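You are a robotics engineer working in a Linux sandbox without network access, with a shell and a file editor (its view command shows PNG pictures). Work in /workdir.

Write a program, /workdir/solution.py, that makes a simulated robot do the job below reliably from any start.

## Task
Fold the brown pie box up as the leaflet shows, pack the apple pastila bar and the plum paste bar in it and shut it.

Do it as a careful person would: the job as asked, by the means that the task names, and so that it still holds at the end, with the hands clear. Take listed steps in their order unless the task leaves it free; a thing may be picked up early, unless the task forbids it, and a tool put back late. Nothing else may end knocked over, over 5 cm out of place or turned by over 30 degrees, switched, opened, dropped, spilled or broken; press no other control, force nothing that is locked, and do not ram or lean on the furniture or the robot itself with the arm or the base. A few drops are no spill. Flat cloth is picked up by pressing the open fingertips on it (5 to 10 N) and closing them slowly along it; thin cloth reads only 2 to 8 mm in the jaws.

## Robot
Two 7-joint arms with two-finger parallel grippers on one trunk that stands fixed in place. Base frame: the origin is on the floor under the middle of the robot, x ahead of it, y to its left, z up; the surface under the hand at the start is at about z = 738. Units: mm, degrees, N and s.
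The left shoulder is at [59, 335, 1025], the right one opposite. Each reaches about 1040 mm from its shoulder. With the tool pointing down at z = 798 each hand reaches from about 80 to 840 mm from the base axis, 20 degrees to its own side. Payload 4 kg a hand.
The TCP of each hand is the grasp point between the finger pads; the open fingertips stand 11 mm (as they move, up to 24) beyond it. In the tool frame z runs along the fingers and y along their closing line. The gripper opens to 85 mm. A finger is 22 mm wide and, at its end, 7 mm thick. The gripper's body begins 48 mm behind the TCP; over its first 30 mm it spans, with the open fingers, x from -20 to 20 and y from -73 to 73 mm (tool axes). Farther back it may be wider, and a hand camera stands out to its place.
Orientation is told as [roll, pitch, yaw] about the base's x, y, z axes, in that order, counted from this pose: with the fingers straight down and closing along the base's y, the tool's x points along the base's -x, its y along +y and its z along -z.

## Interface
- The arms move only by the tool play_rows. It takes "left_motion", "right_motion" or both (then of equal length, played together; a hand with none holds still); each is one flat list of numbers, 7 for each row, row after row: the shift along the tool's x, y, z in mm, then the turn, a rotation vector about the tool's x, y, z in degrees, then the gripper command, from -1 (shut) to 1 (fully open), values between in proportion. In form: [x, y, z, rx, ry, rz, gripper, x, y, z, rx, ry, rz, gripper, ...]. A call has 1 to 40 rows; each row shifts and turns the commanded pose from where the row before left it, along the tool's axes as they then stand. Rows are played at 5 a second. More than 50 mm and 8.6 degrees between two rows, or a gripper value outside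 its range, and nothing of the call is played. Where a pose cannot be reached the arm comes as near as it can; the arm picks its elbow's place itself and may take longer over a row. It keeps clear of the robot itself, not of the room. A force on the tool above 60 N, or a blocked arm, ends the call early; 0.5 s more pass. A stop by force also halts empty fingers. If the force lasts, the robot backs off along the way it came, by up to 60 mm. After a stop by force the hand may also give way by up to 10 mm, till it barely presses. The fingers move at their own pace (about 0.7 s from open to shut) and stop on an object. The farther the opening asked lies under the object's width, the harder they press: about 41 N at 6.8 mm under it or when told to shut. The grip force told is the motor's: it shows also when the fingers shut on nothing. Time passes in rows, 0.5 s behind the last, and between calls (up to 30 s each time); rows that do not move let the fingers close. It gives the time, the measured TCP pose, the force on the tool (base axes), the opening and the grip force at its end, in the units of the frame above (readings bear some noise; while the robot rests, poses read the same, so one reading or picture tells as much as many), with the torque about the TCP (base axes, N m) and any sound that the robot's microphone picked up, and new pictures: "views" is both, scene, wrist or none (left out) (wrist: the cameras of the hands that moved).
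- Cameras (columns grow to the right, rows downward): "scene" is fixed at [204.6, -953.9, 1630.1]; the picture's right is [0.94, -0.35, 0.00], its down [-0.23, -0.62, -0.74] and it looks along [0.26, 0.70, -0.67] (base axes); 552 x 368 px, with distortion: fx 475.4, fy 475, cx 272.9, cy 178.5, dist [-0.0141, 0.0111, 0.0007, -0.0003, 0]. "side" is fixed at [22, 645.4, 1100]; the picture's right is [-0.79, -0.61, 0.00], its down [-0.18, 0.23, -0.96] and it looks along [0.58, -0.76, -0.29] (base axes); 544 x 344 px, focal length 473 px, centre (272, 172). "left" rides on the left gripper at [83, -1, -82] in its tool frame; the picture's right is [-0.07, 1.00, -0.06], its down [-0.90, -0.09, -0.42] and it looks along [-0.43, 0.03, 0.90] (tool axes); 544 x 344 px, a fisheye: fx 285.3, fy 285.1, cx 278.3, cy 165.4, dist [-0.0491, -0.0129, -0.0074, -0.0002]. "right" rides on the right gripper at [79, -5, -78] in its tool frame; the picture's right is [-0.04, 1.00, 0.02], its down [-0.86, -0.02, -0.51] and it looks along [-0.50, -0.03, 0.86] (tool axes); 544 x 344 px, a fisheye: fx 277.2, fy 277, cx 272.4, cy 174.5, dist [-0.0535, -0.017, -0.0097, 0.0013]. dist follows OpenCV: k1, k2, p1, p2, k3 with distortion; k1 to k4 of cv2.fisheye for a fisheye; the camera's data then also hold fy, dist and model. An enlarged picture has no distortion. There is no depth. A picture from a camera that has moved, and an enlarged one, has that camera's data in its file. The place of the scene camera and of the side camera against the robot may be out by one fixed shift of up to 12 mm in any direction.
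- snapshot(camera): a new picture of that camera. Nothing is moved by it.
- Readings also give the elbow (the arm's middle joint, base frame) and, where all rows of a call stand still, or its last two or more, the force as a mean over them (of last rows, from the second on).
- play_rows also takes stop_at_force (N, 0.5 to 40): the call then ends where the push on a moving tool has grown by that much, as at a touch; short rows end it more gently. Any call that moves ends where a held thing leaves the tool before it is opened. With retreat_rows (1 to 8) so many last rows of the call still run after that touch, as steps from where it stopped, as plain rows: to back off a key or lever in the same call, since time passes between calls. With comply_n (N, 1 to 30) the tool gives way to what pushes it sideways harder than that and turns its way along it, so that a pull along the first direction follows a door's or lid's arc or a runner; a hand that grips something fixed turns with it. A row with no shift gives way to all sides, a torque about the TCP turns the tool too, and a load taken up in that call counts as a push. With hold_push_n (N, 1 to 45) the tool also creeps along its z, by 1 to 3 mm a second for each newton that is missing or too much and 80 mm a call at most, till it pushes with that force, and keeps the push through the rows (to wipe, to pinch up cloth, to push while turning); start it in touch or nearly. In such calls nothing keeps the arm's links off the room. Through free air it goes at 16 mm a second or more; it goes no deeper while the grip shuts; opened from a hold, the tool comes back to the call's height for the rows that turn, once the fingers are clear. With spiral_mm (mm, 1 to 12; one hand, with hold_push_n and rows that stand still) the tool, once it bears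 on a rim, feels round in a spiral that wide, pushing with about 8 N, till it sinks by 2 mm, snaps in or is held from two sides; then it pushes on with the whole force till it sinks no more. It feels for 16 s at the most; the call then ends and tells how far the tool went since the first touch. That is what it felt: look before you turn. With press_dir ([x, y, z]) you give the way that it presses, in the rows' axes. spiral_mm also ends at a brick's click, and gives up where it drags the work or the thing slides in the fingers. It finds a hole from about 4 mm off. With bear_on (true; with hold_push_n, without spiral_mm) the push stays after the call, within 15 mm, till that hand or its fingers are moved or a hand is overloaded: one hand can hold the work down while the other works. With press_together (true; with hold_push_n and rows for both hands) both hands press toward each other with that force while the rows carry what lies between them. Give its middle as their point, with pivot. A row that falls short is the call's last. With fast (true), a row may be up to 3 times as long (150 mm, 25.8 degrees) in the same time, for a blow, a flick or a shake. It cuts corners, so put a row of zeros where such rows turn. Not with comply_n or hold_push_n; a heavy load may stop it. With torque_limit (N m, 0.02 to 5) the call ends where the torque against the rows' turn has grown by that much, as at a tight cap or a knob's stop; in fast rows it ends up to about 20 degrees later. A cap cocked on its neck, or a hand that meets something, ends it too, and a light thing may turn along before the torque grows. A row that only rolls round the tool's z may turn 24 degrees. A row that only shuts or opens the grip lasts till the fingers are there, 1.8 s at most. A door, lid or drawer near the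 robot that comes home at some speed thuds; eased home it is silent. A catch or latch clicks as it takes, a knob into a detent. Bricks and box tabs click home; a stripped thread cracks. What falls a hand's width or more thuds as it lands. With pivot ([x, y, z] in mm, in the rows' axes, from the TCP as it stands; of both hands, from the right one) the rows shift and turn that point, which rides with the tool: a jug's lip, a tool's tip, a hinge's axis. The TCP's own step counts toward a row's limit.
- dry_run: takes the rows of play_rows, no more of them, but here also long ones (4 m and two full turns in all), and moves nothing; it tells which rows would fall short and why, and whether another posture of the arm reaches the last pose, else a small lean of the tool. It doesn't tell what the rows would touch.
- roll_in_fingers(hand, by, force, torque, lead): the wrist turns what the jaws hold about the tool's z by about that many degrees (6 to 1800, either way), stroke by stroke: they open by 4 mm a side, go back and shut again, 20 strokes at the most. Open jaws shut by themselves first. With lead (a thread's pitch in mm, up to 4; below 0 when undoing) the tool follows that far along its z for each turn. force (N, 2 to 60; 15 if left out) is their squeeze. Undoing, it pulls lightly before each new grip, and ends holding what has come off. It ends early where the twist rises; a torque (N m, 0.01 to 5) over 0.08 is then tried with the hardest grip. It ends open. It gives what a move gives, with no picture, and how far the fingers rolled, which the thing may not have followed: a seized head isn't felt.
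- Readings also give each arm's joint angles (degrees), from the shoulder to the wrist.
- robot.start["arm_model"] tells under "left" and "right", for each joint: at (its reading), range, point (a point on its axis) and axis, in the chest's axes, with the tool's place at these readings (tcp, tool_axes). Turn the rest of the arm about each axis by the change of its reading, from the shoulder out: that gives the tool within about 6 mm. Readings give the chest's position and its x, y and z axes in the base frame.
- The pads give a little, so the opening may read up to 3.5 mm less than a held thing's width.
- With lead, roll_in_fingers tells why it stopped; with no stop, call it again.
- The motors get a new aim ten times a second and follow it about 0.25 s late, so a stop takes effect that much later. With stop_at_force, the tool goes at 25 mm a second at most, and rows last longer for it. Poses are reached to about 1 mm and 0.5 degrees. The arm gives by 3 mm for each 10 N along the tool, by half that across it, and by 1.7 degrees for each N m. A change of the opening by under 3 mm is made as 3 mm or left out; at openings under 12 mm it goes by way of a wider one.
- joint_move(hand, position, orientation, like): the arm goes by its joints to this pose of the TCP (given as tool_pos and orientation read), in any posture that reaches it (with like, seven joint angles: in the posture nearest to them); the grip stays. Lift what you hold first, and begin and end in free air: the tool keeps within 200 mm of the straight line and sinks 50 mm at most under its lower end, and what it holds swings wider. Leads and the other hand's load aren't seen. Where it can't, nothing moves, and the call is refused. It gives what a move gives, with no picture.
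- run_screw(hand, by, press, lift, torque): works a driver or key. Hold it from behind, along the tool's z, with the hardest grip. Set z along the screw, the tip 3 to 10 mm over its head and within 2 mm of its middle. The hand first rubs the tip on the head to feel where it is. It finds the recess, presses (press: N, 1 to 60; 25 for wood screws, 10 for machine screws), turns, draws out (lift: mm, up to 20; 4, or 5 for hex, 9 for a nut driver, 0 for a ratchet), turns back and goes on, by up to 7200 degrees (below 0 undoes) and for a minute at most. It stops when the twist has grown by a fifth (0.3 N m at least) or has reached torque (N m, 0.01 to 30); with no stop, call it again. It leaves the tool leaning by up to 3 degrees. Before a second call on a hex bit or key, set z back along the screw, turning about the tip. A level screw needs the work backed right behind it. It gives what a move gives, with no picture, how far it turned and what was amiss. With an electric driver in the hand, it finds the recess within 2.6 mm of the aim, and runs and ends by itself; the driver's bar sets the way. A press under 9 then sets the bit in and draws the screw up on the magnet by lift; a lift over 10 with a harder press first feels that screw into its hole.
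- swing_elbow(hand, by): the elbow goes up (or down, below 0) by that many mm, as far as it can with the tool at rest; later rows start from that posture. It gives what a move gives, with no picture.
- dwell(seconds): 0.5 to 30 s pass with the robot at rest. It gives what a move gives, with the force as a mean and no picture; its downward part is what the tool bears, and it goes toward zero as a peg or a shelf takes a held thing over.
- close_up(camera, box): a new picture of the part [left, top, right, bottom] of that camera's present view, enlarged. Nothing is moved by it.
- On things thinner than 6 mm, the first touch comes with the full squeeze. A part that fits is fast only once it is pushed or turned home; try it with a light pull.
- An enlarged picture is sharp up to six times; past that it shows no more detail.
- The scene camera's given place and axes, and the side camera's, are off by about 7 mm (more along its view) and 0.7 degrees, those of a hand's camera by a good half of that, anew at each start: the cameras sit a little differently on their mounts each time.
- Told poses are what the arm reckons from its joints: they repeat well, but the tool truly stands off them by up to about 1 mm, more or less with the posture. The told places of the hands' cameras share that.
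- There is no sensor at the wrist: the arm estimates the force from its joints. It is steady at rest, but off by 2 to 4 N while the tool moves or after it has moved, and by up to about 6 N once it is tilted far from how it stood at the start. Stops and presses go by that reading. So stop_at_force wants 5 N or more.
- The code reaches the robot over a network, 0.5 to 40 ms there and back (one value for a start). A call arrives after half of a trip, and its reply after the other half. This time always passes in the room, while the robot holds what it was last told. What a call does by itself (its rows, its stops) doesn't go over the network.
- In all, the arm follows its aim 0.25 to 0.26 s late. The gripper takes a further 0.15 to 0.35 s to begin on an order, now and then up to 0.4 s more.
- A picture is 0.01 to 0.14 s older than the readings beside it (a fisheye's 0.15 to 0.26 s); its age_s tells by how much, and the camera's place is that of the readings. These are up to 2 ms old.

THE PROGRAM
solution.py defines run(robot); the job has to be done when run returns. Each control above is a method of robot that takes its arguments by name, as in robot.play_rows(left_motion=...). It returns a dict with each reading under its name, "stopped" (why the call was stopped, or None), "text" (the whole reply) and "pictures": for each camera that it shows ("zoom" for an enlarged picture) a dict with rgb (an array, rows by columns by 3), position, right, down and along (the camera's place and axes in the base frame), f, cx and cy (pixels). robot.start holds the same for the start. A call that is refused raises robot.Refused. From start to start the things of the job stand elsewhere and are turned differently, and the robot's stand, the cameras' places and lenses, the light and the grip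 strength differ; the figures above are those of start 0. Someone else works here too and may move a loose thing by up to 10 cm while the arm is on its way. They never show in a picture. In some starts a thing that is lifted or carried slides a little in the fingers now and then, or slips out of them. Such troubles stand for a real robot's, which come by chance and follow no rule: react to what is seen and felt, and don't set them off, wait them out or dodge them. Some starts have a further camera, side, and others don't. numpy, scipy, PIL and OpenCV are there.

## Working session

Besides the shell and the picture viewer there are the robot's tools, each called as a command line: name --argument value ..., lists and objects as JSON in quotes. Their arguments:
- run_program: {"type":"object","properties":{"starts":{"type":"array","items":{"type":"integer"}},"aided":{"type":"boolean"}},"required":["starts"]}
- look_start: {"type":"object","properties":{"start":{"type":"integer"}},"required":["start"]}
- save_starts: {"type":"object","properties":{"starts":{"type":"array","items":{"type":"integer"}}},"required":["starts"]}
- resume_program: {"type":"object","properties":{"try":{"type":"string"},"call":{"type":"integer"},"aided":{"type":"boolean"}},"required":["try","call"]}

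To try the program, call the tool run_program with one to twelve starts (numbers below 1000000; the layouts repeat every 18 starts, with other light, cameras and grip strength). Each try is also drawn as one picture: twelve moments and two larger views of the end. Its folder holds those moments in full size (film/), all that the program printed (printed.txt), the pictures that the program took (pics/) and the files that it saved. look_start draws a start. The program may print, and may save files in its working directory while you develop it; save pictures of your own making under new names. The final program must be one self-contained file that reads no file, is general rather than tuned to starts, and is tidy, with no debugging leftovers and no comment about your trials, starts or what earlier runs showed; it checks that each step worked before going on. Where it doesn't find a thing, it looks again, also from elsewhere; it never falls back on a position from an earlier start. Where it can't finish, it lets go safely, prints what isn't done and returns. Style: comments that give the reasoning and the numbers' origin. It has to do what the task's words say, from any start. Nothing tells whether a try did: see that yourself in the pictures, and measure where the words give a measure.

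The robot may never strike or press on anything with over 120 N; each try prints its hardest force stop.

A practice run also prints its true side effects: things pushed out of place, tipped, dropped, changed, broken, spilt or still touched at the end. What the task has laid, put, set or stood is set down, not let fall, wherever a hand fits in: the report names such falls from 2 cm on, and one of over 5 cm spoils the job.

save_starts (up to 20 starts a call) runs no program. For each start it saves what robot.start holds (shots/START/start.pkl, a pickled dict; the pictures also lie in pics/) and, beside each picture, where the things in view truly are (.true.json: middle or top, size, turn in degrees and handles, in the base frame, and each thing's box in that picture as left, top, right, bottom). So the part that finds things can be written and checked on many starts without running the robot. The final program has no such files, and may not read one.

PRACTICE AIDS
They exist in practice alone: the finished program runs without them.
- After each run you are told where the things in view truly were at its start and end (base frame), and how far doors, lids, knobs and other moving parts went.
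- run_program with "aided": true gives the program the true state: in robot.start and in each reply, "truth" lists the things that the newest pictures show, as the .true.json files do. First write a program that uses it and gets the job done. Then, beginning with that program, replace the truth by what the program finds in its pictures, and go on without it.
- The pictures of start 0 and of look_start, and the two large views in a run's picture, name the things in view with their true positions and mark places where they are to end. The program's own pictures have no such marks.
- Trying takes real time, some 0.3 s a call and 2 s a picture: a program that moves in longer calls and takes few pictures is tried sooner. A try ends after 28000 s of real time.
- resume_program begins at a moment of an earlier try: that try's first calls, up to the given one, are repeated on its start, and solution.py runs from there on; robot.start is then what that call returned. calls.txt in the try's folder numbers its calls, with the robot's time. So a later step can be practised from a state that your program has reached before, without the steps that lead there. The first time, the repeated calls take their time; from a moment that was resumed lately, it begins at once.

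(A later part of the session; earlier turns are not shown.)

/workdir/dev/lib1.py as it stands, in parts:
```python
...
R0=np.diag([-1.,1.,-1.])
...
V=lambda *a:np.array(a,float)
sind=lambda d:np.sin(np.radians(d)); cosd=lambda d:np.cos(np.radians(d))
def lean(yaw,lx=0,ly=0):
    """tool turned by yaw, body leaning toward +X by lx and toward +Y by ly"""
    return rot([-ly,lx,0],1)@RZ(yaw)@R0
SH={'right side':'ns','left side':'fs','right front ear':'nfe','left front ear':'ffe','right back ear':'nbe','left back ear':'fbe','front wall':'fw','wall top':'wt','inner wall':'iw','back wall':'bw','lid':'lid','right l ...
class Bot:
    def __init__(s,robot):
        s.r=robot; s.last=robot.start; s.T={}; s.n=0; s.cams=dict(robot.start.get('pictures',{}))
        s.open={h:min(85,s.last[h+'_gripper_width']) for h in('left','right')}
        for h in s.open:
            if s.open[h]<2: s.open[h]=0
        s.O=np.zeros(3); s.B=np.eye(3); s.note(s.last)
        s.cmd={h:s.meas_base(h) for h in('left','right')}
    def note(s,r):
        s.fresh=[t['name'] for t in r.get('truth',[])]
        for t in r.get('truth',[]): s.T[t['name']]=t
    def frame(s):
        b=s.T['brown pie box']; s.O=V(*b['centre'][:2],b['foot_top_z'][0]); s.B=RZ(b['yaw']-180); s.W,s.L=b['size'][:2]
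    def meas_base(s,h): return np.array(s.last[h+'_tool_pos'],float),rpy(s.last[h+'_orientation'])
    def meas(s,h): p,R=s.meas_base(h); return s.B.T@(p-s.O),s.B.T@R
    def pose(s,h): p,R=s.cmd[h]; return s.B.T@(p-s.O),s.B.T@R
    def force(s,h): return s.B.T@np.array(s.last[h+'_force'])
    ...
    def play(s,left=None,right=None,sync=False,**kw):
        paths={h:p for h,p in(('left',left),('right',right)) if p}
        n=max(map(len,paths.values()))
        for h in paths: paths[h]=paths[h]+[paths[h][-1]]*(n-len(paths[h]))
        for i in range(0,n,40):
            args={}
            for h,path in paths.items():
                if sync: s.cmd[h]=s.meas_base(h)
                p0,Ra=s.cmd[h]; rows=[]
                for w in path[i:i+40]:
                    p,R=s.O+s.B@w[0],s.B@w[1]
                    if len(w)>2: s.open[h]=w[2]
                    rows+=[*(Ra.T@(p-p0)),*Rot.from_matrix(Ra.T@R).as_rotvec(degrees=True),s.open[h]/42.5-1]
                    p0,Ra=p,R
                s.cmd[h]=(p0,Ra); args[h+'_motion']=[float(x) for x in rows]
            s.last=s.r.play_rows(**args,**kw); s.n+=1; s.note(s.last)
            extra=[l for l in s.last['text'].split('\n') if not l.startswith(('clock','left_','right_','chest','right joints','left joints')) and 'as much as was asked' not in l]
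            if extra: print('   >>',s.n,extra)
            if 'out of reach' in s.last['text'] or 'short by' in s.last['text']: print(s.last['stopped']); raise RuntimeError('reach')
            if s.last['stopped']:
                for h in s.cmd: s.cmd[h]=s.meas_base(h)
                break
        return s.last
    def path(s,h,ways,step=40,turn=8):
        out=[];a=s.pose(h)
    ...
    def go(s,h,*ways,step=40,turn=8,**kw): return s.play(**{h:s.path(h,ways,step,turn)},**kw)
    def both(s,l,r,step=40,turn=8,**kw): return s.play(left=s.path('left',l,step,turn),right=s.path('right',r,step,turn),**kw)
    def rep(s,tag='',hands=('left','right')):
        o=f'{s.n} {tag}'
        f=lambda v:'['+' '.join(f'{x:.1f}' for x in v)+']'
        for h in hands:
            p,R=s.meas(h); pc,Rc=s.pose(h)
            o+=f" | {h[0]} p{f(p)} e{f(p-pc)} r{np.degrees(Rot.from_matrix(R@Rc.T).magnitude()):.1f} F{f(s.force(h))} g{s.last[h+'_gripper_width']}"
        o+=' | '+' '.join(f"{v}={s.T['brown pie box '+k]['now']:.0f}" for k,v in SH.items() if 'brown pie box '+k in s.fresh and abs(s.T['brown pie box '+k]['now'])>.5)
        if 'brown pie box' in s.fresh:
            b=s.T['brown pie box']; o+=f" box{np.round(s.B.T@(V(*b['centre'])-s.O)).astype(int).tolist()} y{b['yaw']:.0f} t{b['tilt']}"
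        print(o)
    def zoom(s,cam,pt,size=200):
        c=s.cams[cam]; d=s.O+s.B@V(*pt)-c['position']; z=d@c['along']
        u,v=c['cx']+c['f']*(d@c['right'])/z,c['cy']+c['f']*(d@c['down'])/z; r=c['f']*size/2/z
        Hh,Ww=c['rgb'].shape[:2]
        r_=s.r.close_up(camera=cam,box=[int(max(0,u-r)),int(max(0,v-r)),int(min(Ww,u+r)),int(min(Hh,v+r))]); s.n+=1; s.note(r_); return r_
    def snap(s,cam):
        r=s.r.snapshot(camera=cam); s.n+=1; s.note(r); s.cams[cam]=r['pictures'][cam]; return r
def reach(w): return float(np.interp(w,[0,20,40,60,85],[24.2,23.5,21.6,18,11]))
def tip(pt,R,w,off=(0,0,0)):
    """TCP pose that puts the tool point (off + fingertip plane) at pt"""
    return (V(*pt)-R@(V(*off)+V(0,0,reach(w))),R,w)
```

View /workdir/tmp/m.png

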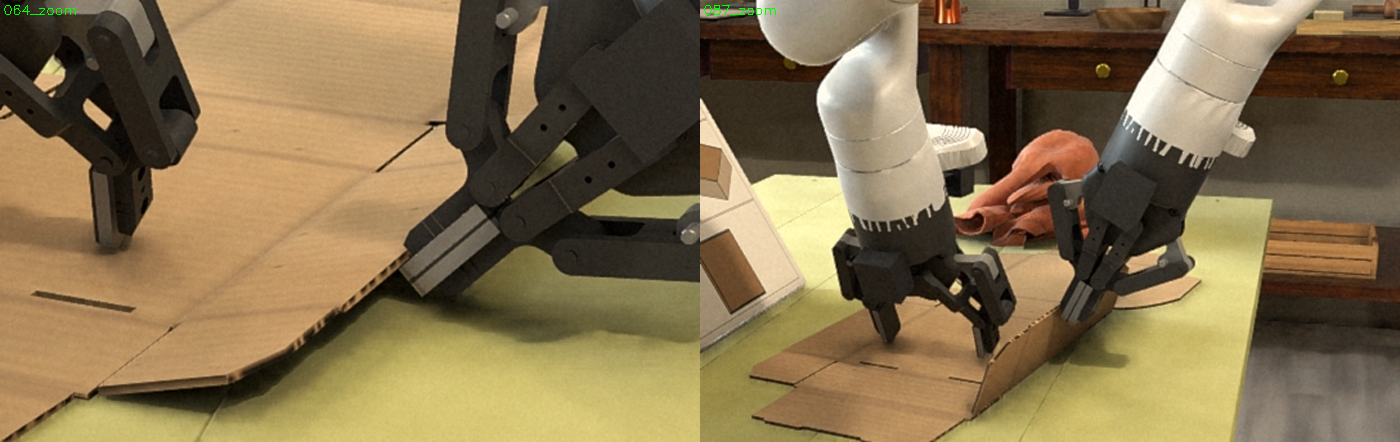

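```bash
cd /workdir; tail -1 runs/013_start16/calls.txt; cat dev/lib1.py > solution.py; cat >> solution.py <<'E'
def run(robot):
    b=Bot(robot); b.frame(); W,L,H=b.W,b.L,58; b.snap('side')
    w=0; off=(0,-7,0); Y=-20
    p,R=b.pose('right'); b.go('right',(p+V(-30,0,20),R),step=5); b.rep('free',['right'])
    p,RL=b.pose('left'); b.go('left',(p+V(0,0,30),RL)); b.go('left',(p+V(0,0,30),RL,0)); b.go('left',tip((30,55,15),RL,0),step=10)
    b.go('left',tip((30,55,-5),RL,0),step=2,stop_at_force=8); p,RL=b.pose('left'); b.play(left=[(p+V(0,0,-18),RL)]*2)
    def at(a,r=42): return tip((-W/2-r*cosd(a)-1.5*sind(a),Y,1.5+r*sind(a)-1.5*cosd(a)),lean(90,np.interp(a,[30,70,130],[-50,-50,-20]),0),w,off)
    cur=45
    b.go('right',at(35,75),at(45),step=10)
    for a in [95,110,125,140,155]:
        b.go('right',*[at(x) for x in np.arange(cur,a+1,5)],step=5,stop_at_force=20); b.rep(f'to{a}',['right'])
        cur=max(15,a-65)
        b.go('right',*[at(x) for x in np.arange(b.T['brown pie box right side']['now'],cur-1,-5)],step=5); b.rep('off',['right'])
    b.last=robot.dwell(seconds=20); b.note(b.last); b.rep('dwell',['right'])
    b.zoom('side',(-W/2,Y,80),240)
    p,R=b.pose('right'); b.go('right',(p+V(-30,0,100),R))
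    c=b.cams['side']; P=V(-170,80,300); d=P-b.B.T@(c['position']-b.O); az=np.degrees(np.arctan2(d[1],d[0])); el=np.degrees(np.arcsin(d[2]/np.linalg.norm(d)))
    out=[]
    for yaw,w in [(180,0),(180,85),(180,40),(90,0)]:
        R=RZ(az)@RY(-el)@RZ(yaw)@R0
        b.go('right',(P,R,w)); b.play(right=[(P,R,w)]*5)
        for ctr,sz in [(-75,230),(0,90)]:
            r=b.zoom('side',P+R[:,2]*ctr,sz); out.append((r['pictures']['zoom'],b.meas_base('right')))
    pickle.dump(out,open('grip.pkl','wb'))
E
```

```text
67 115.7 s close_up
```

resume_program --try "013_start16" --call 64 --aided true

```text
start 16: the program crashed; ended at 105 s after 8 calls; force stops 1, the hardest at 61 N; side effects: pie box is still touched; picture: runs/014_start16/film.png
truly, at the start (base frame, mm): brown pie box middle [550.0, -223.0, 742.0], turned 166.0 degrees; apple pastila bar middle [498.0, 128.0, 761.0], turned 167.0 degrees; brown pie box inside top [550.0, -225.0, 743.0], turned 166.0 degrees; plum paste bar middle [519.0, 204.0, 761.0], turned 170.0 degrees; sweets board middle [517.0, 166.0, 747.0], turned 75.0 degrees; brown pie box right side middle [450.0, -199.0, 742.0], turned to -0.0 degrees (shut 90.0, open 0.0); brown pie box right back ear middle [424.0, -306.0, 742.0], turned to 0.0 degrees (shut 90.0, open 0.0); brown pie box back wall middle [524.0, -333.0, 742.0], turned to -0.0 degrees (shut 90.0, open 0.0); brown pie box right front ear middle [476.0, -93.0, 742.0], turned to -0.0 degrees (shut 90.0, open 0.0); brown pie box left side middle [651.0, -248.0, 742.0], turned to -0.0 degrees (shut 90.0, open 0.0); brown pie box front wall middle [577.0, -114.0, 742.0], turned to -0.0 degrees (shut 90.0, open 0.0); brown pie box left back ear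 middle [625.0, -354.0, 742.0], turned to 0.0 degrees (shut 90.0, open 0.0); brown pie box right lid wing middle [408.0, -420.0, 742.0], turned to 0.0 degrees (shut 90.0, open 0.0); brown pie box lid middle [499.0, -438.0, 742.0], turned to 0.0 degrees (shut 90.0, open 0.0); brown pie box wall top middle [584.0, -82.0, 742.0], turned to -0.0 degrees (shut 90.0, open 0.0); brown pie box inner wall middle [592.0, -51.0, 742.0], turned to 0.0 degrees (shut 90.0, open 0.0)
truly, at the end (base frame, mm): brown pie box middle [570.0, -232.0, 742.0], turned 166.0 degrees; apple pastila bar middle [498.0, 128.0, 761.0], turned 167.0 degrees; brown pie box inside top [570.0, -234.0, 743.0], turned 166.0 degrees; plum paste bar middle [519.0, 204.0, 761.0], turned 170.0 degrees; brown pie box front wall middle [598.0, -123.0, 742.0], turned to 0.0 degrees (shut 90.0, open 0.0); brown pie box right side middle [484.0, -211.0, 767.0], turned to 60.4 degrees (shut 90.0, open 0.0); brown pie box wall top middle [606.0, -92.0, 742.0], turned to 0.0 degrees (shut 90.0, open 0.0); brown pie box left front ear middle [697.0, -152.0, 742.0], turned to 0.0 degrees (shut 90.0, open 0.0); brown pie box left side middle [670.0, -258.0, 742.0], turned to 0.0 degrees (shut 90.0, open 0.0); brown pie box inner wall middle [613.0, -61.0, 742.0], turned to 0.0 degrees (shut 90.0, open 0.0); brown pie box right front ear middle [511.0, -105.0, 767.0], turned to 0.0 degrees (shut 90.0, open 0.0); brown pie box right back ear middle [458.0, -317.0, 767.0], turned to 0.0 degrees (shut 90.0, open 0.0); brown pie box back wall middle [543.0, -342.0, 742.0], turned to -0.0 degrees (shut 90.0, open 0.0); brown pie box left back ear middle [643.0, -364.0, 742.0], turned to 0.0 degrees (shut 90.0, open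 0.0); brown pie box right lid wing middle [426.0, -427.0, 742.0], turned to 0.0 degrees (shut 90.0, open 0.0); pie box leaflet middle [877.0, -170.0, 873.0], turned -94.0 degrees
truly, parts that move: brown pie box right side turns from 90 (shut) to 0 (open) degrees: -0 at the start, -0 to 103.3 on the way, 60.4 at the end; brown pie box right back ear turns from 90 (shut) to 0 (open) degrees: 0 at the start, 0 to 0 on the way, 0 at the end; brown pie box back wall turns from 90 (shut) to 0 (open) degrees: -0 at the start, -0 to -0 on the way, -0 at the end; brown pie box right front ear turns from 90 (shut) to 0 (open) degrees: -0 at the start, -0 to -0 on the way, 0 at the end; brown pie box left side turns from 90 (shut) to 0 (open) degrees: -0 at the start, -0 to -0 on the way, 0 at the end; brown pie box front wall turns from 90 (shut) to 0 (open) degrees: -0 at the start, -0 to -0 on the way, 0 at the end; brown pie box left back ear turns from 90 (shut) to 0 (open) degrees: 0 at the start, 0 to 0 on the way, 0 at the end; brown pie box right lid wing turns from 90 (shut) to 0 (open) degrees: 0 at the start, 0 to 0 on the way, 0 at the end
   >> 2 ['stops so far: 1, the hardest at 61 N']
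2 free | r p[-140.0 19.6 80.3] e[1.5 -2.4 -6.8] r0.8 F[-0.7 1.6 -0.5] g0.0 | ns=60 box[0, 0, 2] y166 t0
   >> 3 ['stops so far: 1, the hardest at 61 N']
   >> 4 ['stops so far: 1, the hardest at 61 N']
   >> 5 ['stops so far: 1, the hardest at 61 N']
   >> 6 ['stops so far: 1, the hardest at 61 N']
   >> 7 ['stops so far: 1, the hardest at 61 N']
   >> 8 ['right hand out of reach, approached as far as the arm can: row 5 (row 5: joint 4 at its end (1 is at the shoulder); short by 7.0 mm and 3.0 degrees)', 'stops so far: 1, the hardest at 61 N']
None
Traceback (most recent call last):
  File "solution.py", line 94, in run
    b.go('right',at(35,75),at(45),step=10)
    ~~~~^^^^^^^^^^^^^^^^^^^^^^^^^^^^^^^^^^
  File "solution.py", line 63, in go
    def go(s,h,*ways,step=40,turn=8,**kw): return s.play(**{h:s.path(h,ways,step,turn)},**kw)
                                                  ~~~~~~^^^^^^^^^^^^^^^^^^^^^^^^^^^^^^^^^^^^^
  File "solution.py", line 54, in play
    if 'out of reach' in s.last['text'] or 'short by' in s.last['text']: print(s.last['stopped']); raise RuntimeError('reach')
                                                                                                   ^^^^^^^^^^^^^^^^^^^^^^^^^^^
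RuntimeError: reach
```

```bash
cd /workdir; sed -i "s/'left joints')) and/'left joints','stops so far')) and/" dev/lib1.py solution.py; sed -i 's/\[-50,-50,-20\]/[-38,-38,-20]/; s/cur=45/cur=50/; s/at(35,75),at(45)/at(40,75),at(50)/; s/max(15,a-65)/max(50,a-70)/' solution.py
```

```text
(no output)
```

resume_program --try "013_start16" --call 64 --aided true

```text
start 16: the program crashed; ended at 163 s after 22 calls; force stops 0; side effects: pie box is still touched; picture: runs/015_start16/film.png
truly, at the start (base frame, mm): brown pie box middle [550.0, -223.0, 742.0], turned 166.0 degrees; apple pastila bar middle [498.0, 128.0, 761.0], turned 167.0 degrees; brown pie box inside top [550.0, -225.0, 743.0], turned 166.0 degrees; plum paste bar middle [519.0, 204.0, 761.0], turned 170.0 degrees; sweets board middle [517.0, 166.0, 747.0], turned 75.0 degrees; brown pie box right side middle [450.0, -199.0, 742.0], turned to -0.0 degrees (shut 90.0, open 0.0); brown pie box right back ear middle [424.0, -306.0, 742.0], turned to 0.0 degrees (shut 90.0, open 0.0); brown pie box back wall middle [524.0, -333.0, 742.0], turned to -0.0 degrees (shut 90.0, open 0.0); brown pie box right front ear middle [476.0, -93.0, 742.0], turned to -0.0 degrees (shut 90.0, open 0.0); brown pie box left side middle [651.0, -248.0, 742.0], turned to -0.0 degrees (shut 90.0, open 0.0); brown pie box front wall middle [577.0, -114.0, 742.0], turned to -0.0 degrees (shut 90.0, open 0.0); brown pie box left back ear middle [625.0, -354.0, 742.0], turned to 0.0 degrees (shut 90.0, open 0.0); brown pie box right lid wing middle [408.0, -420.0, 742.0], turned to 0.0 degrees (shut 90.0, open 0.0); brown pie box lid middle [499.0, -438.0, 742.0], turned to 0.0 degrees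 (shut 90.0, open 0.0); brown pie box wall top middle [584.0, -82.0, 742.0], turned to -0.0 degrees (shut 90.0, open 0.0); brown pie box inner wall middle [592.0, -51.0, 742.0], turned to 0.0 degrees (shut 90.0, open 0.0)
truly, at the end (base frame, mm): brown pie box middle [573.0, -234.0, 742.0], turned 167.0 degrees; apple pastila bar middle [498.0, 128.0, 761.0], turned 167.0 degrees; brown pie box inside top [572.0, -236.0, 743.0], turned 167.0 degrees; plum paste bar middle [519.0, 204.0, 761.0], turned 170.0 degrees; brown pie box front wall middle [599.0, -125.0, 742.0], turned to 0.0 degrees (shut 90.0, open 0.0); brown pie box wall top middle [606.0, -93.0, 742.0], turned to -0.0 degrees (shut 90.0, open 0.0); brown pie box left front ear middle [698.0, -152.0, 742.0], turned to 0.0 degrees (shut 90.0, open 0.0); brown pie box left side middle [673.0, -258.0, 742.0], turned to 0.0 degrees (shut 90.0, open 0.0); brown pie box inner wall middle [614.0, -62.0, 742.0], turned to 0.0 degrees (shut 90.0, open 0.0); brown pie box right front ear middle [518.0, -109.0, 770.0], turned to -1.2 degrees (shut 90.0, open 0.0); brown pie box right side middle [493.0, -215.0, 770.0], turned to 75.3 degrees (shut 90.0, open 0.0); brown pie box back wall middle [547.0, -344.0, 742.0], turned to 0.0 degrees (shut 90.0, open 0.0); brown pie box left back ear middle [648.0, -365.0, 742.0], turned to 0.0 degrees (shut 90.0, open 0.0); brown pie box right back ear middle [467.0, -322.0, 770.0], turned to -1.2 degrees (shut 90.0, open 0.0); pie box leaflet middle [877.0, -170.0, 873.0], turned -94.0 degrees; brown pie box lid middle [522.0, -449.0, 742.0], turned to -0.0 degrees (shut 90.0, open 0.0)
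truly, parts that move: brown pie box right side turns from 90 (shut) to 0 (open) degrees: -0 at the start, -0 to 141.1 on the way, 75.3 at the end; brown pie box right back ear turns from 90 (shut) to 0 (open) degrees: 0 at the start, -11.3 to 0 on the way, -1.2 at the end; brown pie box back wall turns from 90 (shut) to 0 (open) degrees: -0 at the start, -0 to -0 on the way, 0 at the end; brown pie box right front ear turns from 90 (shut) to 0 (open) degrees: -0 at the start, -11.4 to -0 on the way, -1.2 at the end; brown pie box left side turns from 90 (shut) to 0 (open) degrees: -0 at the start, -0 to -0 on the way, 0 at the end; brown pie box front wall turns from 90 (shut) to 0 (open) degrees: -0 at the start, -0 to -0 on the way, 0 at the end; brown pie box left back ear turns from 90 (shut) to 0 (open) degrees: 0 at the start, 0 to 0 on the way, 0 at the end; brown pie box right lid wing turns from 90 (shut) to 0 (open) degrees: 0 at the start, 0 to 0 on the way, 0 at the end
2 free | r p[-140.0 19.6 80.3] e[1.5 -2.4 -6.8] r0.8 F[-0.7 1.6 -0.5] g0.0 | ns=60 box[0, 0, 2] y166 t0
9 to95 | r p[-91.2 -19.8 61.0] e[-1.1 0.2 0.2] r0.2 F[-2.3 0.1 -1.9] g0.0 | ns=90 box[2, -1, 2] y166 t0
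10 off | r p[-123.6 -19.9 47.3] e[-1.1 0.1 -0.3] r0.2 F[0.4 1.4 0.0] g0.0 | ns=60 box[2, -1, 2] y166 t0
11 to110 | r p[-78.7 -19.8 60.8] e[-0.8 0.2 0.6] r0.3 F[-4.5 1.1 -0.4] g0.0 | ns=104 box[2, -1, 2] y166 t0
12 off | r p[-120.9 -20.2 49.2] e[-0.4 -0.2 0.0] r0.3 F[1.0 -0.4 1.1] g0.0 | ns=60 box[3, -1, 2] y166 t0
13 to125 | r p[-67.2 -19.8 57.7] e[-0.7 0.2 1.0] r0.1 F[-4.3 1.0 2.8] g0.0 | ns=116 box[4, -2, 2] y167 t0
14 off | r p[-119.4 -20.1 49.6] e[-0.5 -0.1 -0.8] r0.1 F[0.8 1.1 0.5] g0.0 | ns=63 box[4, -2, 2] y167 t0
15 to140 | r p[-57.7 -19.6 51.3] e[-0.0 0.4 1.3] r0.2 F[-2.2 1.3 4.4] g0.0 | ns=133 box[4, -2, 2] y167 t0
16 off | r p[-109.1 -19.6 55.8] e[-0.9 0.4 -0.4] r0.2 F[0.7 1.5 0.9] g0.0 | ns=69 box[4, -2, 2] y167 t0
17 to155 | r p[-53.7 -19.5 46.1] e[-2.3 0.5 5.1] r0.5 F[-6.3 -0.7 14.6] g0.0 | ns=141 nfe=-11 nbe=-11 box[4, -2, 2] y167 t0
18 off | r p[-97.8 -20.3 58.8] e[-0.4 -0.3 -0.9] r0.3 F[0.0 2.0 0.2] g0.0 | ns=81 nfe=-1 nbe=-1 box[4, -2, 2] y167 t0
18 dwell | r p[-97.5 -20.4 58.8] e[-0.0 -0.4 -0.9] r0.2 F[0.2 1.6 0.2] g0.0 | ns=81 nfe=-1 nbe=-1 box[5, -2, 2] y167 t0
   >> 21 ['right hand out of reach, approached as far as the arm can: row 5 (row 5: joint 6, 7 at its end (1 is at the shoulder); short by 28.0 mm and 6.0 degrees)']
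None
Traceback (most recent call last):
  File "solution.py", line 106, in run
    b.go('right',(P,R,w)); b.play(right=[(P,R,w)]*5)
    ~~~~^^^^^^^^^^^^^^^^^
  File "solution.py", line 63, in go
    def go(s,h,*ways,step=40,turn=8,**kw): return s.play(**{h:s.path(h,ways,step,turn)},**kw)
                                                  ~~~~~~^^^^^^^^^^^^^^^^^^^^^^^^^^^^^^^^^^^^^
  File "solution.py", line 54, in play
    if 'out of reach' in s.last['text'] or 'short by' in s.last['text']: print(s.last['stopped']); raise RuntimeError('reach')
                                                                                                   ^^^^^^^^^^^^^^^^^^^^^^^^^^^
RuntimeError: reach
```

```bash
cd /workdir; tail -6 runs/015_start16/calls.txt; cat dev/lib1.py > solution.py; cat >> solution.py <<'E'
def run(robot):
    b=Bot(robot); b.frame(); W,L,H=b.W,b.L,58; b.snap('side')
    w=0; off=(0,-7,0); Y=-20
    def at(a,r=42): return tip((-W/2-r*cosd(a)-1.5*sind(a),Y,1.5+r*sind(a)-1.5*cosd(a)),lean(90,np.interp(a,[30,70,130],[-38,-38,-20]),0),w,off)
    for a,t in [(135,0),(135,0),(135,0),(135,5),(135,15),(135,30)]:
        b.go('right',*[at(x) for x in np.arange(85,a+1,10)],step=10); b.rep(f'to{a}',['right'])
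        if t: b.last=robot.dwell(seconds=t); b.note(b.last); b.rep(f'dwell{t}',['right'])
        b.go('right',*[at(x) for x in np.arange(a,64,-10)],step=10); b.rep('off',[])
    b.last=robot.dwell(seconds=30); b.note(b.last); b.rep('dwell',[])
    p,R=b.pose('right'); b.go('right',(p+V(-30,0,100),R))
    c=b.cams['side']; P=V(-170,-20,300); d=P-b.B.T@(c['position']-b.O); az=np.degrees(np.arctan2(d[1],d[0])); el=np.degrees(np.arcsin(d[2]/np.linalg.norm(d)))
    out=[]
    for yaw,w in [(180,0),(180,85),(180,40),(270,0)]:
        R=RZ(az)@RY(-el)@RZ(yaw)@R0
        b.go('right',(P,R,w)); b.play(right=[(P,R,w)]*5)
        for ctr,sz in [(-75,230),(0,90)]:
            r=b.zoom('side',P+R[:,2]*ctr,sz); out.append((r['pictures']['zoom'],b.meas_base('right')))
        pickle.dump(out,open('grip.pkl','wb'))
E
```

```text
81 135.7 s play_rows
82 139.0 s play_rows
83 159.5 s dwell
84 159.6 s close_up
85 160.7 s play_rows
86 163.2 s play_rows
```

resume_program --try "015_start16" --call 82 --aided true

```text
start 16: the program ran to its end; ended at 266 s after 34 calls; force stops 0; side effects: pie box is still touched; picture: runs/016_start16/film.png
truly, at the start (base frame, mm): brown pie box middle [550.0, -223.0, 742.0], turned 166.0 degrees; apple pastila bar middle [498.0, 128.0, 761.0], turned 167.0 degrees; brown pie box inside top [550.0, -225.0, 743.0], turned 166.0 degrees; plum paste bar middle [519.0, 204.0, 761.0], turned 170.0 degrees; sweets board middle [517.0, 166.0, 747.0], turned 75.0 degrees; brown pie box right side middle [450.0, -199.0, 742.0], turned to -0.0 degrees (shut 90.0, open 0.0); brown pie box right back ear middle [424.0, -306.0, 742.0], turned to 0.0 degrees (shut 90.0, open 0.0); brown pie box back wall middle [524.0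, -333.0, 742.0], turned to -0.0 degrees (shut 90.0, open 0.0); brown pie box right front ear middle [476.0, -93.0, 742.0], turned to -0.0 degrees (shut 90.0, open 0.0); brown pie box left side middle [651.0, -248.0, 742.0], turned to -0.0 degrees (shut 90.0, open 0.0); brown pie box front wall middle [577.0, -114.0, 742.0], turned to -0.0 degrees (shut 90.0, open 0.0); brown pie box left back ear middle [625.0, -354.0, 742.0], turned to 0.0 degrees (shut 90.0, open 0.0); brown pie box right lid wing middle [408.0, -420.0, 742.0], turned to 0.0 degrees (shut 90.0, open 0.0); brown pie box lid middle [499.0, -438.0, 742.0], turned to 0.0 degrees (shut 90.0, open 0.0); brown pie box wall top middle [584.0, -82.0, 742.0], turned to -0.0 degrees (shut 90.0, open 0.0); brown pie box inner wall middle [592.0, -51.0, 742.0], turned to 0.0 degrees (shut 90.0, open 0.0)
truly, at the end (base frame, mm): brown pie box middle [573.0, -235.0, 742.0], turned 167.0 degrees; apple pastila bar middle [498.0, 128.0, 761.0], turned 167.0 degrees; brown pie box inside top [573.0, -237.0, 743.0], turned 167.0 degrees; plum paste bar middle [519.0, 204.0, 761.0], turned 170.0 degrees; brown pie box front wall middle [599.0, -125.0, 742.0], turned to 0.0 degrees (shut 90.0, open 0.0); brown pie box wall top middle [607.0, -94.0, 742.0], turned to -0.0 degrees (shut 90.0, open 0.0); brown pie box left front ear middle [699.0, -153.0, 742.0], turned to 0.0 degrees (shut 90.0, open 0.0); brown pie box left side middle [674.0, -259.0, 742.0], turned to 0.0 degrees (shut 90.0, open 0.0); brown pie box inner wall middle [614.0, -63.0, 742.0], turned to 0.0 degrees (shut 90.0, open 0.0); brown pie box right front ear middle [519.0, -110.0, 770.0], turned to -1.1 degrees (shut 90.0, open 0.0); brown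 pie box right side middle [494.0, -216.0, 770.0], turned to 75.3 degrees (shut 90.0, open 0.0); brown pie box back wall middle [547.0, -345.0, 742.0], turned to 0.0 degrees (shut 90.0, open 0.0); brown pie box left back ear middle [648.0, -366.0, 742.0], turned to 0.0 degrees (shut 90.0, open 0.0); brown pie box right back ear middle [468.0, -323.0, 770.0], turned to -1.1 degrees (shut 90.0, open 0.0); pie box leaflet middle [877.0, -170.0, 873.0], turned -94.0 degrees; brown pie box lid middle [522.0, -449.0, 742.0], turned to -0.0 degrees (shut 90.0, open 0.0)
truly, parts that move: brown pie box right side turns from 90 (shut) to 0 (open) degrees: -0 at the start, -0 to 141.1 on the way, 75.3 at the end; brown pie box right back ear turns from 90 (shut) to 0 (open) degrees: 0 at the start, -11.3 to 0 on the way, -1.1 at the end; brown pie box back wall turns from 90 (shut) to 0 (open) degrees: -0 at the start, -0 to -0 on the way, 0 at the end; brown pie box right front ear turns from 90 (shut) to 0 (open) degrees: -0 at the start, -11.4 to -0 on the way, -1.1 at the end; brown pie box left side turns from 90 (shut) to 0 (open) degrees: -0 at the start, -0 to -0 on the way, 0 at the end; brown pie box front wall turns from 90 (shut) to 0 (open) degrees: -0 at the start, -0 to -0 on the way, 0 at the end; brown pie box left back ear turns from 90 (shut) to 0 (open) degrees: 0 at the start, 0 to 0 on the way, 0 at the end; brown pie box right lid wing turns from 90 (shut) to 0 (open) degrees: 0 at the start, 0 to 0 on the way, 0 at the end
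2 to135 | r p[-59.9 -20.1 53.2] e[0.3 -0.1 0.6] r0.4 F[-2.6 0.3 2.9] g0.0 | ns=132 nfe=-1 nbe=-1 box[1, 0, 2] y167 t0
3 off | ns=75 nfe=-1 nbe=-1 box[1, 0, 2] y167 t0
4 to135 | r p[-60.7 -20.0 53.8] e[-0.4 0.0 1.2] r0.3 F[-1.9 0.2 2.2] g0.0 | ns=131 nfe=-1 nbe=-1 box[1, 0, 2] y167 t0
5 off | ns=75 nfe=-1 nbe=-1 box[1, 0, 2] y167 t0
6 to135 | r p[-59.9 -19.9 53.2] e[0.4 0.1 0.6] r0.3 F[-3.0 -1.5 2.1] g0.0 | ns=132 nfe=-1 nbe=-1 box[1, 0, 2] y167 t0
7 off | ns=75 nfe=-1 nbe=-1 box[1, 0, 2] y167 t0
8 to135 | r p[-60.0 -19.7 52.8] e[0.2 0.3 0.2] r0.4 F[-3.4 -0.1 0.7] g0.0 | ns=132 nfe=-1 nbe=-1 box[1, 0, 2] y167 t0
8 dwell5 | r p[-60.3 -19.3 52.9] e[-0.1 0.7 0.3] r0.4 F[-2.1 0.6 1.3] g0.0 | ns=132 nfe=-1 nbe=-1 box[1, 0, 2] y167 t0
9 off | ns=75 nfe=-1 nbe=-1 box[1, 0, 2] y167 t0
10 to135 | r p[-60.1 -19.6 53.6] e[0.1 0.4 1.0] r0.4 F[-4.1 -2.1 1.0] g0.0 | ns=132 nfe=-1 nbe=-1 box[1, 0, 2] y167 t0
10 dwell15 | r p[-60.4 -19.4 53.3] e[-0.2 0.6 0.7] r0.3 F[-2.3 -1.0 2.1] g0.0 | ns=132 nfe=-1 nbe=-1 box[1, -1, 2] y167 t0
11 off | ns=75 nfe=-1 nbe=-1 box[1, -1, 2] y167 t0
12 to135 | r p[-60.0 -19.7 53.2] e[0.2 0.3 0.6] r0.4 F[-5.0 -0.6 0.3] g0.0 | ns=132 nfe=-1 nbe=-1 box[1, -1, 2] y167 t0
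12 dwell30 | r p[-60.3 -19.7 53.2] e[-0.1 0.3 0.6] r0.4 F[-3.3 -0.7 1.4] g0.0 | ns=131 nfe=-1 nbe=-1 box[1, -1, 2] y167 t0
13 off | ns=75 nfe=-1 nbe=-1 box[1, -1, 2] y167 t0
13 dwell | ns=75 nfe=-1 nbe=-1 box[1, -1, 2] y167 t0
```

```bash
cd /workdir
python3 - <<'E'
import pickle,numpy as np,cv2
out=pickle.load(open('/workdir/runs/016_start16/grip.pkl','rb'))
def view(k,axis,lo,hi,zlo,zhi,sc):
    c,(p,R)=out[k]
    a=np.arange(lo,hi,1/sc); z=np.arange(zlo,zhi,1/sc)
    A,Z=np.meshgrid(a,z)
    P=p+A[...,None]*R[:,axis]+Z[...,None]*R[:,2]-c['position']
    d=P@c['along']; u=c['cx']+c['f']*(P@c['right'])/d; v=c['cy']+c['f']*(P@c['down'])/d
    im=cv2.remap(c['rgb'][...,::-1].copy(),u.astype('f4'),v.astype('f4'),cv2.INTER_CUBIC)
    im=(255*(im/255.)**0.55).astype(np.uint8)
    for x in range(int(np.ceil(lo/20))*20,hi,20):
        X=int((x-lo)*sc); im[:,X]=im[:,X]//2+np.array([0,120,0],np.uint8); cv2.putText(im,str(x),(X,10),0,.35,(0,255,255),1)
    for x in range(int(np.ceil(zlo/20))*20,zhi,20):
        X=int((x-zlo)*sc); im[X]=im[X]//2+np.array([0,120,0],np.uint8); cv2.putText(im,str(x),(0,X),0,.35,(0,255,255),1)
    return im
ims=[view(0,1,-70,70,-180,45,2.6),view(2,1,-85,85,-180,45,2.6),view(4,1,-75,75,-180,45,2.6),view(6,0,-80,115,-180,45,2.6)]
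cv2.imwrite('/workdir/tmp/m.png',np.hstack(ims))
E
```

```text
(no output)
```

View /workdir/tmp/m.png

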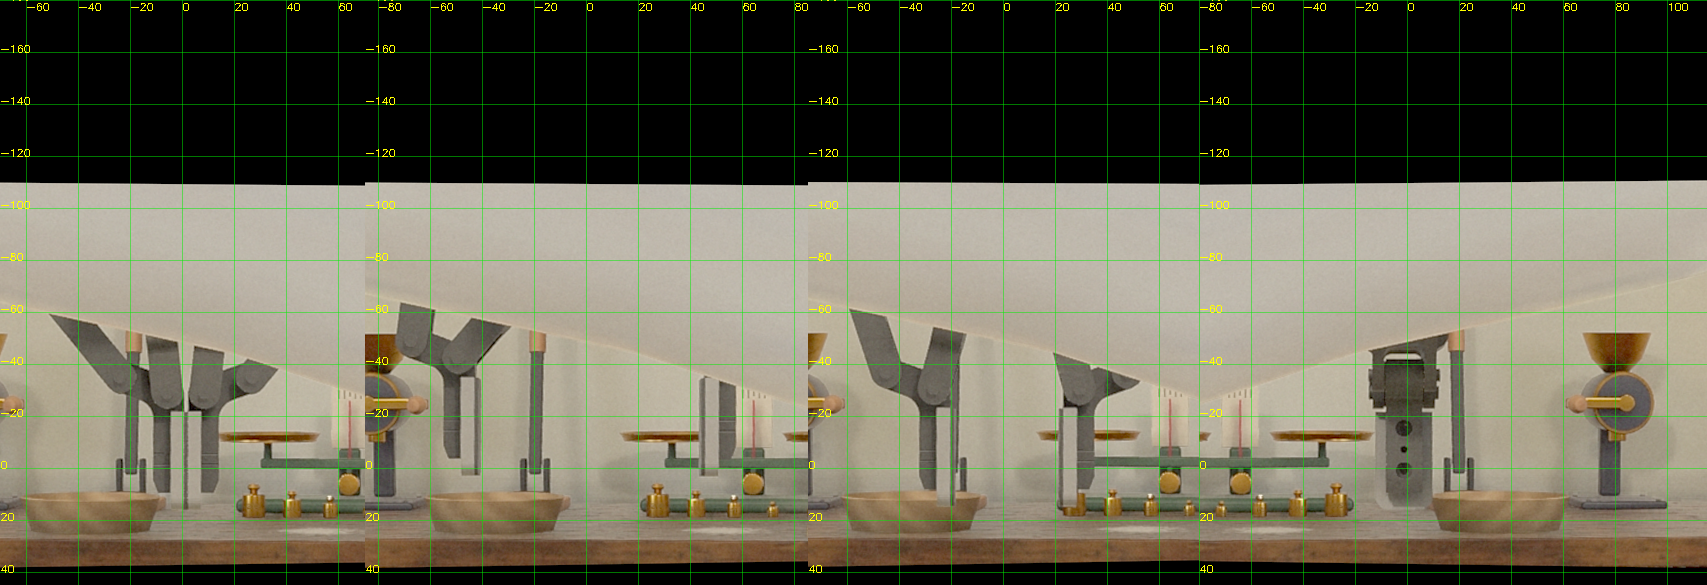

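```bash
cd /workdir
python3 - <<'E'
s=open('/workdir/dev/lib1.py').read()
s=s.replace("def reach(w): return float(np.interp(w,[0,20,40,60,85],[24.2,23.5,21.6,18,11]))","def reach(w): return float(np.sqrt(57.5**2-(w/2-5.5)**2)-33)")
s=s.replace("        s.cmd={h:s.meas_base(h) for h in('left','right')}\n","""        s.cmd={h:s.meas_base(h) for h in('left','right')}; s.log={}
        if STATE: s.__dict__.update(pickle.loads(STATE)); s.note(s.last)
    def save(s):
        s.log[s.n]=pickle.dumps({k:v for k,v in s.__dict__.items() if k not in('r','last','log','cams')}|{'cams':{c:{k:(v if k!='rgb' else np.zeros(v.shape[:2]+(0,))) for k,v in p.items()} for c,p in s.cams.items()}})
        pickle.dump(s.log,open('state.pkl','wb'))
        with open('readings.txt','a') as f: print(json.dumps({k:v for k,v in s.last.items() if k not in('text','pictures','truth')}|{'n':s.n,'cmd':{h:[c[0].tolist(),c[1].tolist()] for h,c in s.cmd.items()}}),file=f)
    def ang(s,k): return s.T['brown pie box '+{v:k for k,v in SH.items()}[k]]['now']
""")
s=s.replace("""            if s.last['stopped']:
                for h in s.cmd: s.cmd[h]=s.meas_base(h)
                break
""","""            if s.last['stopped']:
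                for h in s.cmd: s.cmd[h]=s.meas_base(h)
            s.save()
            if s.last['stopped']: break
""")
s=s.replace("s.n+=1; s.note(r_); return r_","s.n+=1; s.note(r_); s.save(); return r_").replace("s.cams[cam]=r['pictures'][cam]; return r","s.cams[cam]=r['pictures'][cam]; s.save(); return r")
s=s.replace("for h in paths: paths[h]=paths[h]+","for h in paths: paths[h]=list(paths[h])+")
s=s.replace("if 'brown pie box '+k in s.fresh and abs(s.T['brown pie box '+k]['now'])>.5","if 'brown pie box '+k in s.fresh and abs(s.T['brown pie box '+k]['now']-s.shown.get(k,0))>.9")
s=s.replace("        if 'brown pie box' in s.fresh:\n","        s.shown.update({k:s.T['brown pie box '+k]['now'] for k in SH if 'brown pie box '+k in s.fresh and abs(s.T['brown pie box '+k]['now']-s.shown.get(k,0))>.9})\n        if 'brown pie box' in s.fresh:\n")
s=s.replace("s.T={}; s.n=0;","s.T={}; s.n=0; s.shown={};")
s=s.replace("""o+=f" | {h[0]} p{f(p)} e{f(p-pc)} r{np.degrees(Rot.from_matrix(R@Rc.T).magnitude()):.1f} F{f(s.force(h))} g{s.last[h+'_gripper_width']}\"""","""o+=f" | {h[0]} e{f(p-pc)} F{f(s.force(h))} g{s.last[h+'_gripper_width']:.0f}\"""").replace("f'{x:.1f}' for x in v","f'{x:.0f}' for x in v")
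s+='''
def touch(b,h,d,f=6):
    p,R=b.pose(h); b.go(h,(p+V(*d),R),step=2,stop_at_force=f)
    if not b.last['stopped']: print('NO TOUCH')
def press(b,h,F=30):
    f0=b.force(h); c=.7 if h=='left' else .33
    p,R=b.pose(h); b.play(**{h:[(p+V(0,0,-F*c*.35),R)]+[(p+V(0,0,-F*c*.7),R)]*3})
    for k in range(2):
        e=b.force(h)-f0-V(0,0,F); p,R=b.pose(h); b.play(**{h:[(p+e*V(.3,.3,c),R)]*3})
def unload(b,h,up=0):
    p,R=b.meas(h); R=b.pose(h)[1]; b.go(h,(p,R),(p+V(0,0,4),R),(p+V(0,0,4+up),R),step=20)
def tipof(b,h,off=(0,0,0),meas=False):
    p,R=b.meas(h) if meas else b.pose(h); return p+R@(V(*off)+V(0,0,reach(b.open[h])))
'''
open('/workdir/dev/lib2.py','w').write(s)
E
cat > dev/mk.py <<'E'
import sys,pickle,glob
st=None
if len(sys.argv)>2:
    d=glob.glob(f'/workdir/runs/{sys.argv[2]}*')[0]; log=pickle.load(open(d+'/state.pkl','rb'))
    n=int(sys.argv[3]) if len(sys.argv)>3 else max(log); st=log[n]; print(d,n)
open('/workdir/solution.py','w').write(f'STATE={st!r}\n'+open('/workdir/dev/lib2.py').read()+open(sys.argv[1]).read())
E
cat > dev/sA.py <<'E'
def side(b,s,H,Y=-10):
    W=b.W; R=lean(90,0,0); off=(0,7*s,0)
    def at(x,z): return tip((s*(W/2+x),Y,z),R,0,off)
    b.go('right',at(H+5,100),at(H+5,8)); b.play(right=[b.pose('right')]*2)
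    touch(b,'right',(0,0,-14)); z0=tipof(b,'right')[2]
    press(b,'left',32); b.rep('hold')
    r=H-4.5
    for a0,a1 in [(0,30),(8,55)]:
        dz=r*sind(a0)
        b.go('right',at(H+3,z0+.3),at(r*cosd(a0),z0+.3),step=3); b.rep('in',['right'])
        b.go('right',*[at(r*cosd(a),z0+.3+r*sind(a)-dz) for a in np.arange(a0+4,a1+1,4)]); b.rep('up',['right'])
        b.go('right',at(H+6,z0+15),at(H+6,z0+3),step=6); b.rep('off',[])
    b.go('right',at(H-2,z0+3),at(40,z0+20),at(22,z0+34),at(6,z0+38),step=6); b.rep('up',['right'])
    b.go('right',*[at(40*cosd(a)+1.5*sind(a),z0+1.5+40*sind(a)-1.5*cosd(a)) for a in np.arange(100,141,10)],step=6); b.rep('over',['right'])
    b.zoom('side',(0,0,80),300)
    b.go('right',at(0,50),at(25,60),at(25,100),step=10); b.rep('off',[])
def run(robot):
    b=Bot(robot); b.frame(); W,L,H=b.W,b.L,58
    RL=lean(90,0,30)
    b.both([tip((0,50,150),RL,0)],[tip((-W/2-H-5,-10,120),lean(90),0)])
    b.go('left',tip((0,50,18),RL,0)); b.play(left=[b.pose('left')]*2); touch(b,'left',(0,0,-20))
    side(b,-1,H); b.frame()
    b.go('right',tip((0,-60,110),lean(90),0))
    side(b,1,H); b.frame()
    # near back ear: push round with the +X finger, then pinch
    s=-1; R=lean(90,s*8,0); z=22; hx=s*(W/2+6); hy=-(L/2-3.5)
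    def at(x,y,w): return tip((hx-s*x,hy-y,z),R,w,(0,s*w/2,0))
    b.go('right',tip((0,-130,110),R,0),(at(-30,35,0)[0]+V(0,0,70),R),at(-30,35,0))
    for x,y,w in [(0,35,10),(20,22,40),(28,5,50),(25,-12,50),(18,-24,45)]:
        b.go('right',at(x,y,w),step=6); b.rep(f'ear{x},{y}',['right'])
    b.zoom('scene',(hx,hy,40),200)
    for w in [24,16,10,6]:
        b.play(right=[tip((hx-s*3,hy+26,z),R,w)]*3); b.rep(f'pinch{w}',['right']); print(b.last['right_grip_force'])
    b.play(right=[tip((hx-s*3,hy+26,z),R,40)]*3)
    b.go('right',tip((hx-s*3,hy+26,90),R,40),step=10); b.rep('off',[])
    b.zoom('side',(hx,hy,40),200)
E
python3 dev/mk.py dev/sA.py
```

```text
(no output)
```

run_program --starts '[16]' --aided true

```text
start 16: the program crashed; ended at 32 s after 18 calls; force stops 0; side effects: pie box is still touched; picture: runs/017_start16/film.png
truly, at the start (base frame, mm): brown pie box middle [550.0, -223.0, 742.0], turned 166.0 degrees; apple pastila bar middle [498.0, 128.0, 761.0], turned 167.0 degrees; brown pie box inside top [550.0, -225.0, 743.0], turned 166.0 degrees; plum paste bar middle [519.0, 204.0, 761.0], turned 170.0 degrees; sweets board middle [517.0, 166.0, 747.0], turned 75.0 degrees; brown pie box right side middle [450.0, -199.0, 742.0], turned to -0.0 degrees (shut 90.0, open 0.0); brown pie box right back ear middle [424.0, -306.0, 742.0], turned to 0.0 degrees (shut 90.0, open 0.0); brown pie box back wall middle [524.0, -333.0, 742.0], turned to -0.0 degrees (shut 90.0, open 0.0); brown pie box right front ear middle [476.0, -93.0, 742.0], turned to -0.0 degrees (shut 90.0, open 0.0); brown pie box left side middle [651.0, -248.0, 742.0], turned to -0.0 degrees (shut 90.0, open 0.0); brown pie box front wall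 middle [577.0, -114.0, 742.0], turned to -0.0 degrees (shut 90.0, open 0.0); brown pie box left back ear middle [625.0, -354.0, 742.0], turned to 0.0 degrees (shut 90.0, open 0.0); brown pie box right lid wing middle [408.0, -420.0, 742.0], turned to 0.0 degrees (shut 90.0, open 0.0); brown pie box lid middle [499.0, -438.0, 742.0], turned to 0.0 degrees (shut 90.0, open 0.0); brown pie box wall top middle [584.0, -82.0, 742.0], turned to -0.0 degrees (shut 90.0, open 0.0); brown pie box inner wall middle [592.0, -51.0, 742.0], turned to 0.0 degrees (shut 90.0, open 0.0)
truly, at the end (base frame, mm): brown pie box middle [552.0, -225.0, 742.0], turned 167.0 degrees; apple pastila bar middle [498.0, 128.0, 761.0], turned 167.0 degrees; brown pie box inside top [551.0, -227.0, 743.0], turned 167.0 degrees; plum paste bar middle [519.0, 204.0, 761.0], turned 170.0 degrees; brown pie box front wall middle [578.0, -115.0, 742.0], turned to 0.0 degrees (shut 90.0, open 0.0); brown pie box right side middle [451.0, -201.0, 742.0], turned to 0.0 degrees (shut 90.0, open 0.0); brown pie box wall top middle [586.0, -84.0, 742.0], turned to -0.0 degrees (shut 90.0, open 0.0); brown pie box left front ear middle [677.0, -143.0, 742.0], turned to 0.0 degrees (shut 90.0, open 0.0); brown pie box right front ear middle [477.0, -95.0, 742.0], turned to 0.0 degrees (shut 90.0, open 0.0); brown pie box inner wall middle [593.0, -53.0, 742.0], turned to -0.0 degrees (shut 90.0, open 0.0); brown pie box right back ear middle [426.0, -308.0, 742.0], turned to 0.0 degrees (shut 90.0, open 0.0); brown pie box left side middle [652.0, -249.0, 742.0], turned to 0.0 degrees (shut 90.0, open 0.0); brown pie box back wall middle [526.0, -334.0, 742.0], turned to 0.0 degrees (shut 90.0, open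 0.0); brown pie box left back ear middle [627.0, -355.0, 742.0], turned to 0.0 degrees (shut 90.0, open 0.0); brown pie box right lid wing middle [410.0, -421.0, 742.0], turned to 0.0 degrees (shut 90.0, open 0.0); brown pie box lid middle [501.0, -439.0, 742.0], turned to -0.0 degrees (shut 90.0, open 0.0)
truly, parts that move: brown pie box right side turns from 90 (shut) to 0 (open) degrees: -0 at the start, -0 to 0.9 on the way, 0 at the end; brown pie box right back ear turns from 90 (shut) to 0 (open) degrees: 0 at the start, 0 to 0 on the way, 0 at the end; brown pie box back wall turns from 90 (shut) to 0 (open) degrees: -0 at the start, -0 to -0 on the way, 0 at the end; brown pie box right front ear turns from 90 (shut) to 0 (open) degrees: -0 at the start, -0 to -0 on the way, 0 at the end; brown pie box left side turns from 90 (shut) to 0 (open) degrees: -0 at the start, -0 to -0 on the way, 0 at the end; brown pie box front wall turns from 90 (shut) to 0 (open) degrees: -0 at the start, -0 to -0 on the way, 0 at the end; brown pie box left back ear turns from 90 (shut) to 0 (open) degrees: 0 at the start, 0 to 0 on the way, 0 at the end; brown pie box right lid wing turns from 90 (shut) to 0 (open) degrees: 0 at the start, 0 to 0 on the way, 0 at the end
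10 hold | l e[6 -3 25] F[-4 3 31] g0 | r e[-0 0 0] F[-0 2 0] g0 |  box[1, -1, 2] y166 t0
11 in | r e[-2 -1 0] F[-4 2 1] g0 |  box[1, -1, 2] y166 t0
12 up | r e[-1 0 1] F[-2 0 -1] g0 |  box[1, -1, 2] y166 t0
13 off |  box[1, -1, 2] y166 t0
14 in | r e[-2 -1 0] F[-3 1 0] g0 |  box[1, -1, 2] y166 t0
15 up | r e[-0 -1 1] F[-0 2 -1] g0 |  box[2, -1, 2] y167 t0
16 off |  box[2, -1, 2] y167 t0
17 up | r e[-1 -1 1] F[-1 0 -1] g0 |  box[2, -1, 2] y167 t0
   >> 18 ['right hand out of reach, approached as far as the arm can: row 8 (row 8: joint 6, 7 at its end (1 is at the shoulder); short by 4.0 mm and 0.0 degrees)']
None
Traceback (most recent call last):
  File "solution.py", line 129, in run
    side(b,-1,H); b.frame()
    ~~~~^^^^^^^^
  File "solution.py", line 121, in side
    b.go('right',*[at(40*cosd(a)+1.5*sind(a),z0+1.5+40*sind(a)-1.5*cosd(a)) for a in np.arange(100,141,10)],step=6); b.rep('over',['right'])
    ~~~~^^^^^^^^^^^^^^^^^^^^^^^^^^^^^^^^^^^^^^^^^^^^^^^^^^^^^^^^^^^^^^^^^^^^^^^^^^^^^^^^^^^^^^^^^^^^^^^^^^^^^^^^^^^
  File "solution.py", line 71, in go
    def go(s,h,*ways,step=40,turn=8,**kw): return s.play(**{h:s.path(h,ways,step,turn)},**kw)
                                                  ~~~~~~^^^^^^^^^^^^^^^^^^^^^^^^^^^^^^^^^^^^^
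  File "solution.py", line 61, in play
    if 'out of reach' in s.last['text'] or 'short by' in s.last['text']: print(s.last['stopped']); raise RuntimeError('reach')
                                                                                                   ^^^^^^^^^^^^^^^^^^^^^^^^^^^
RuntimeError: reach
```

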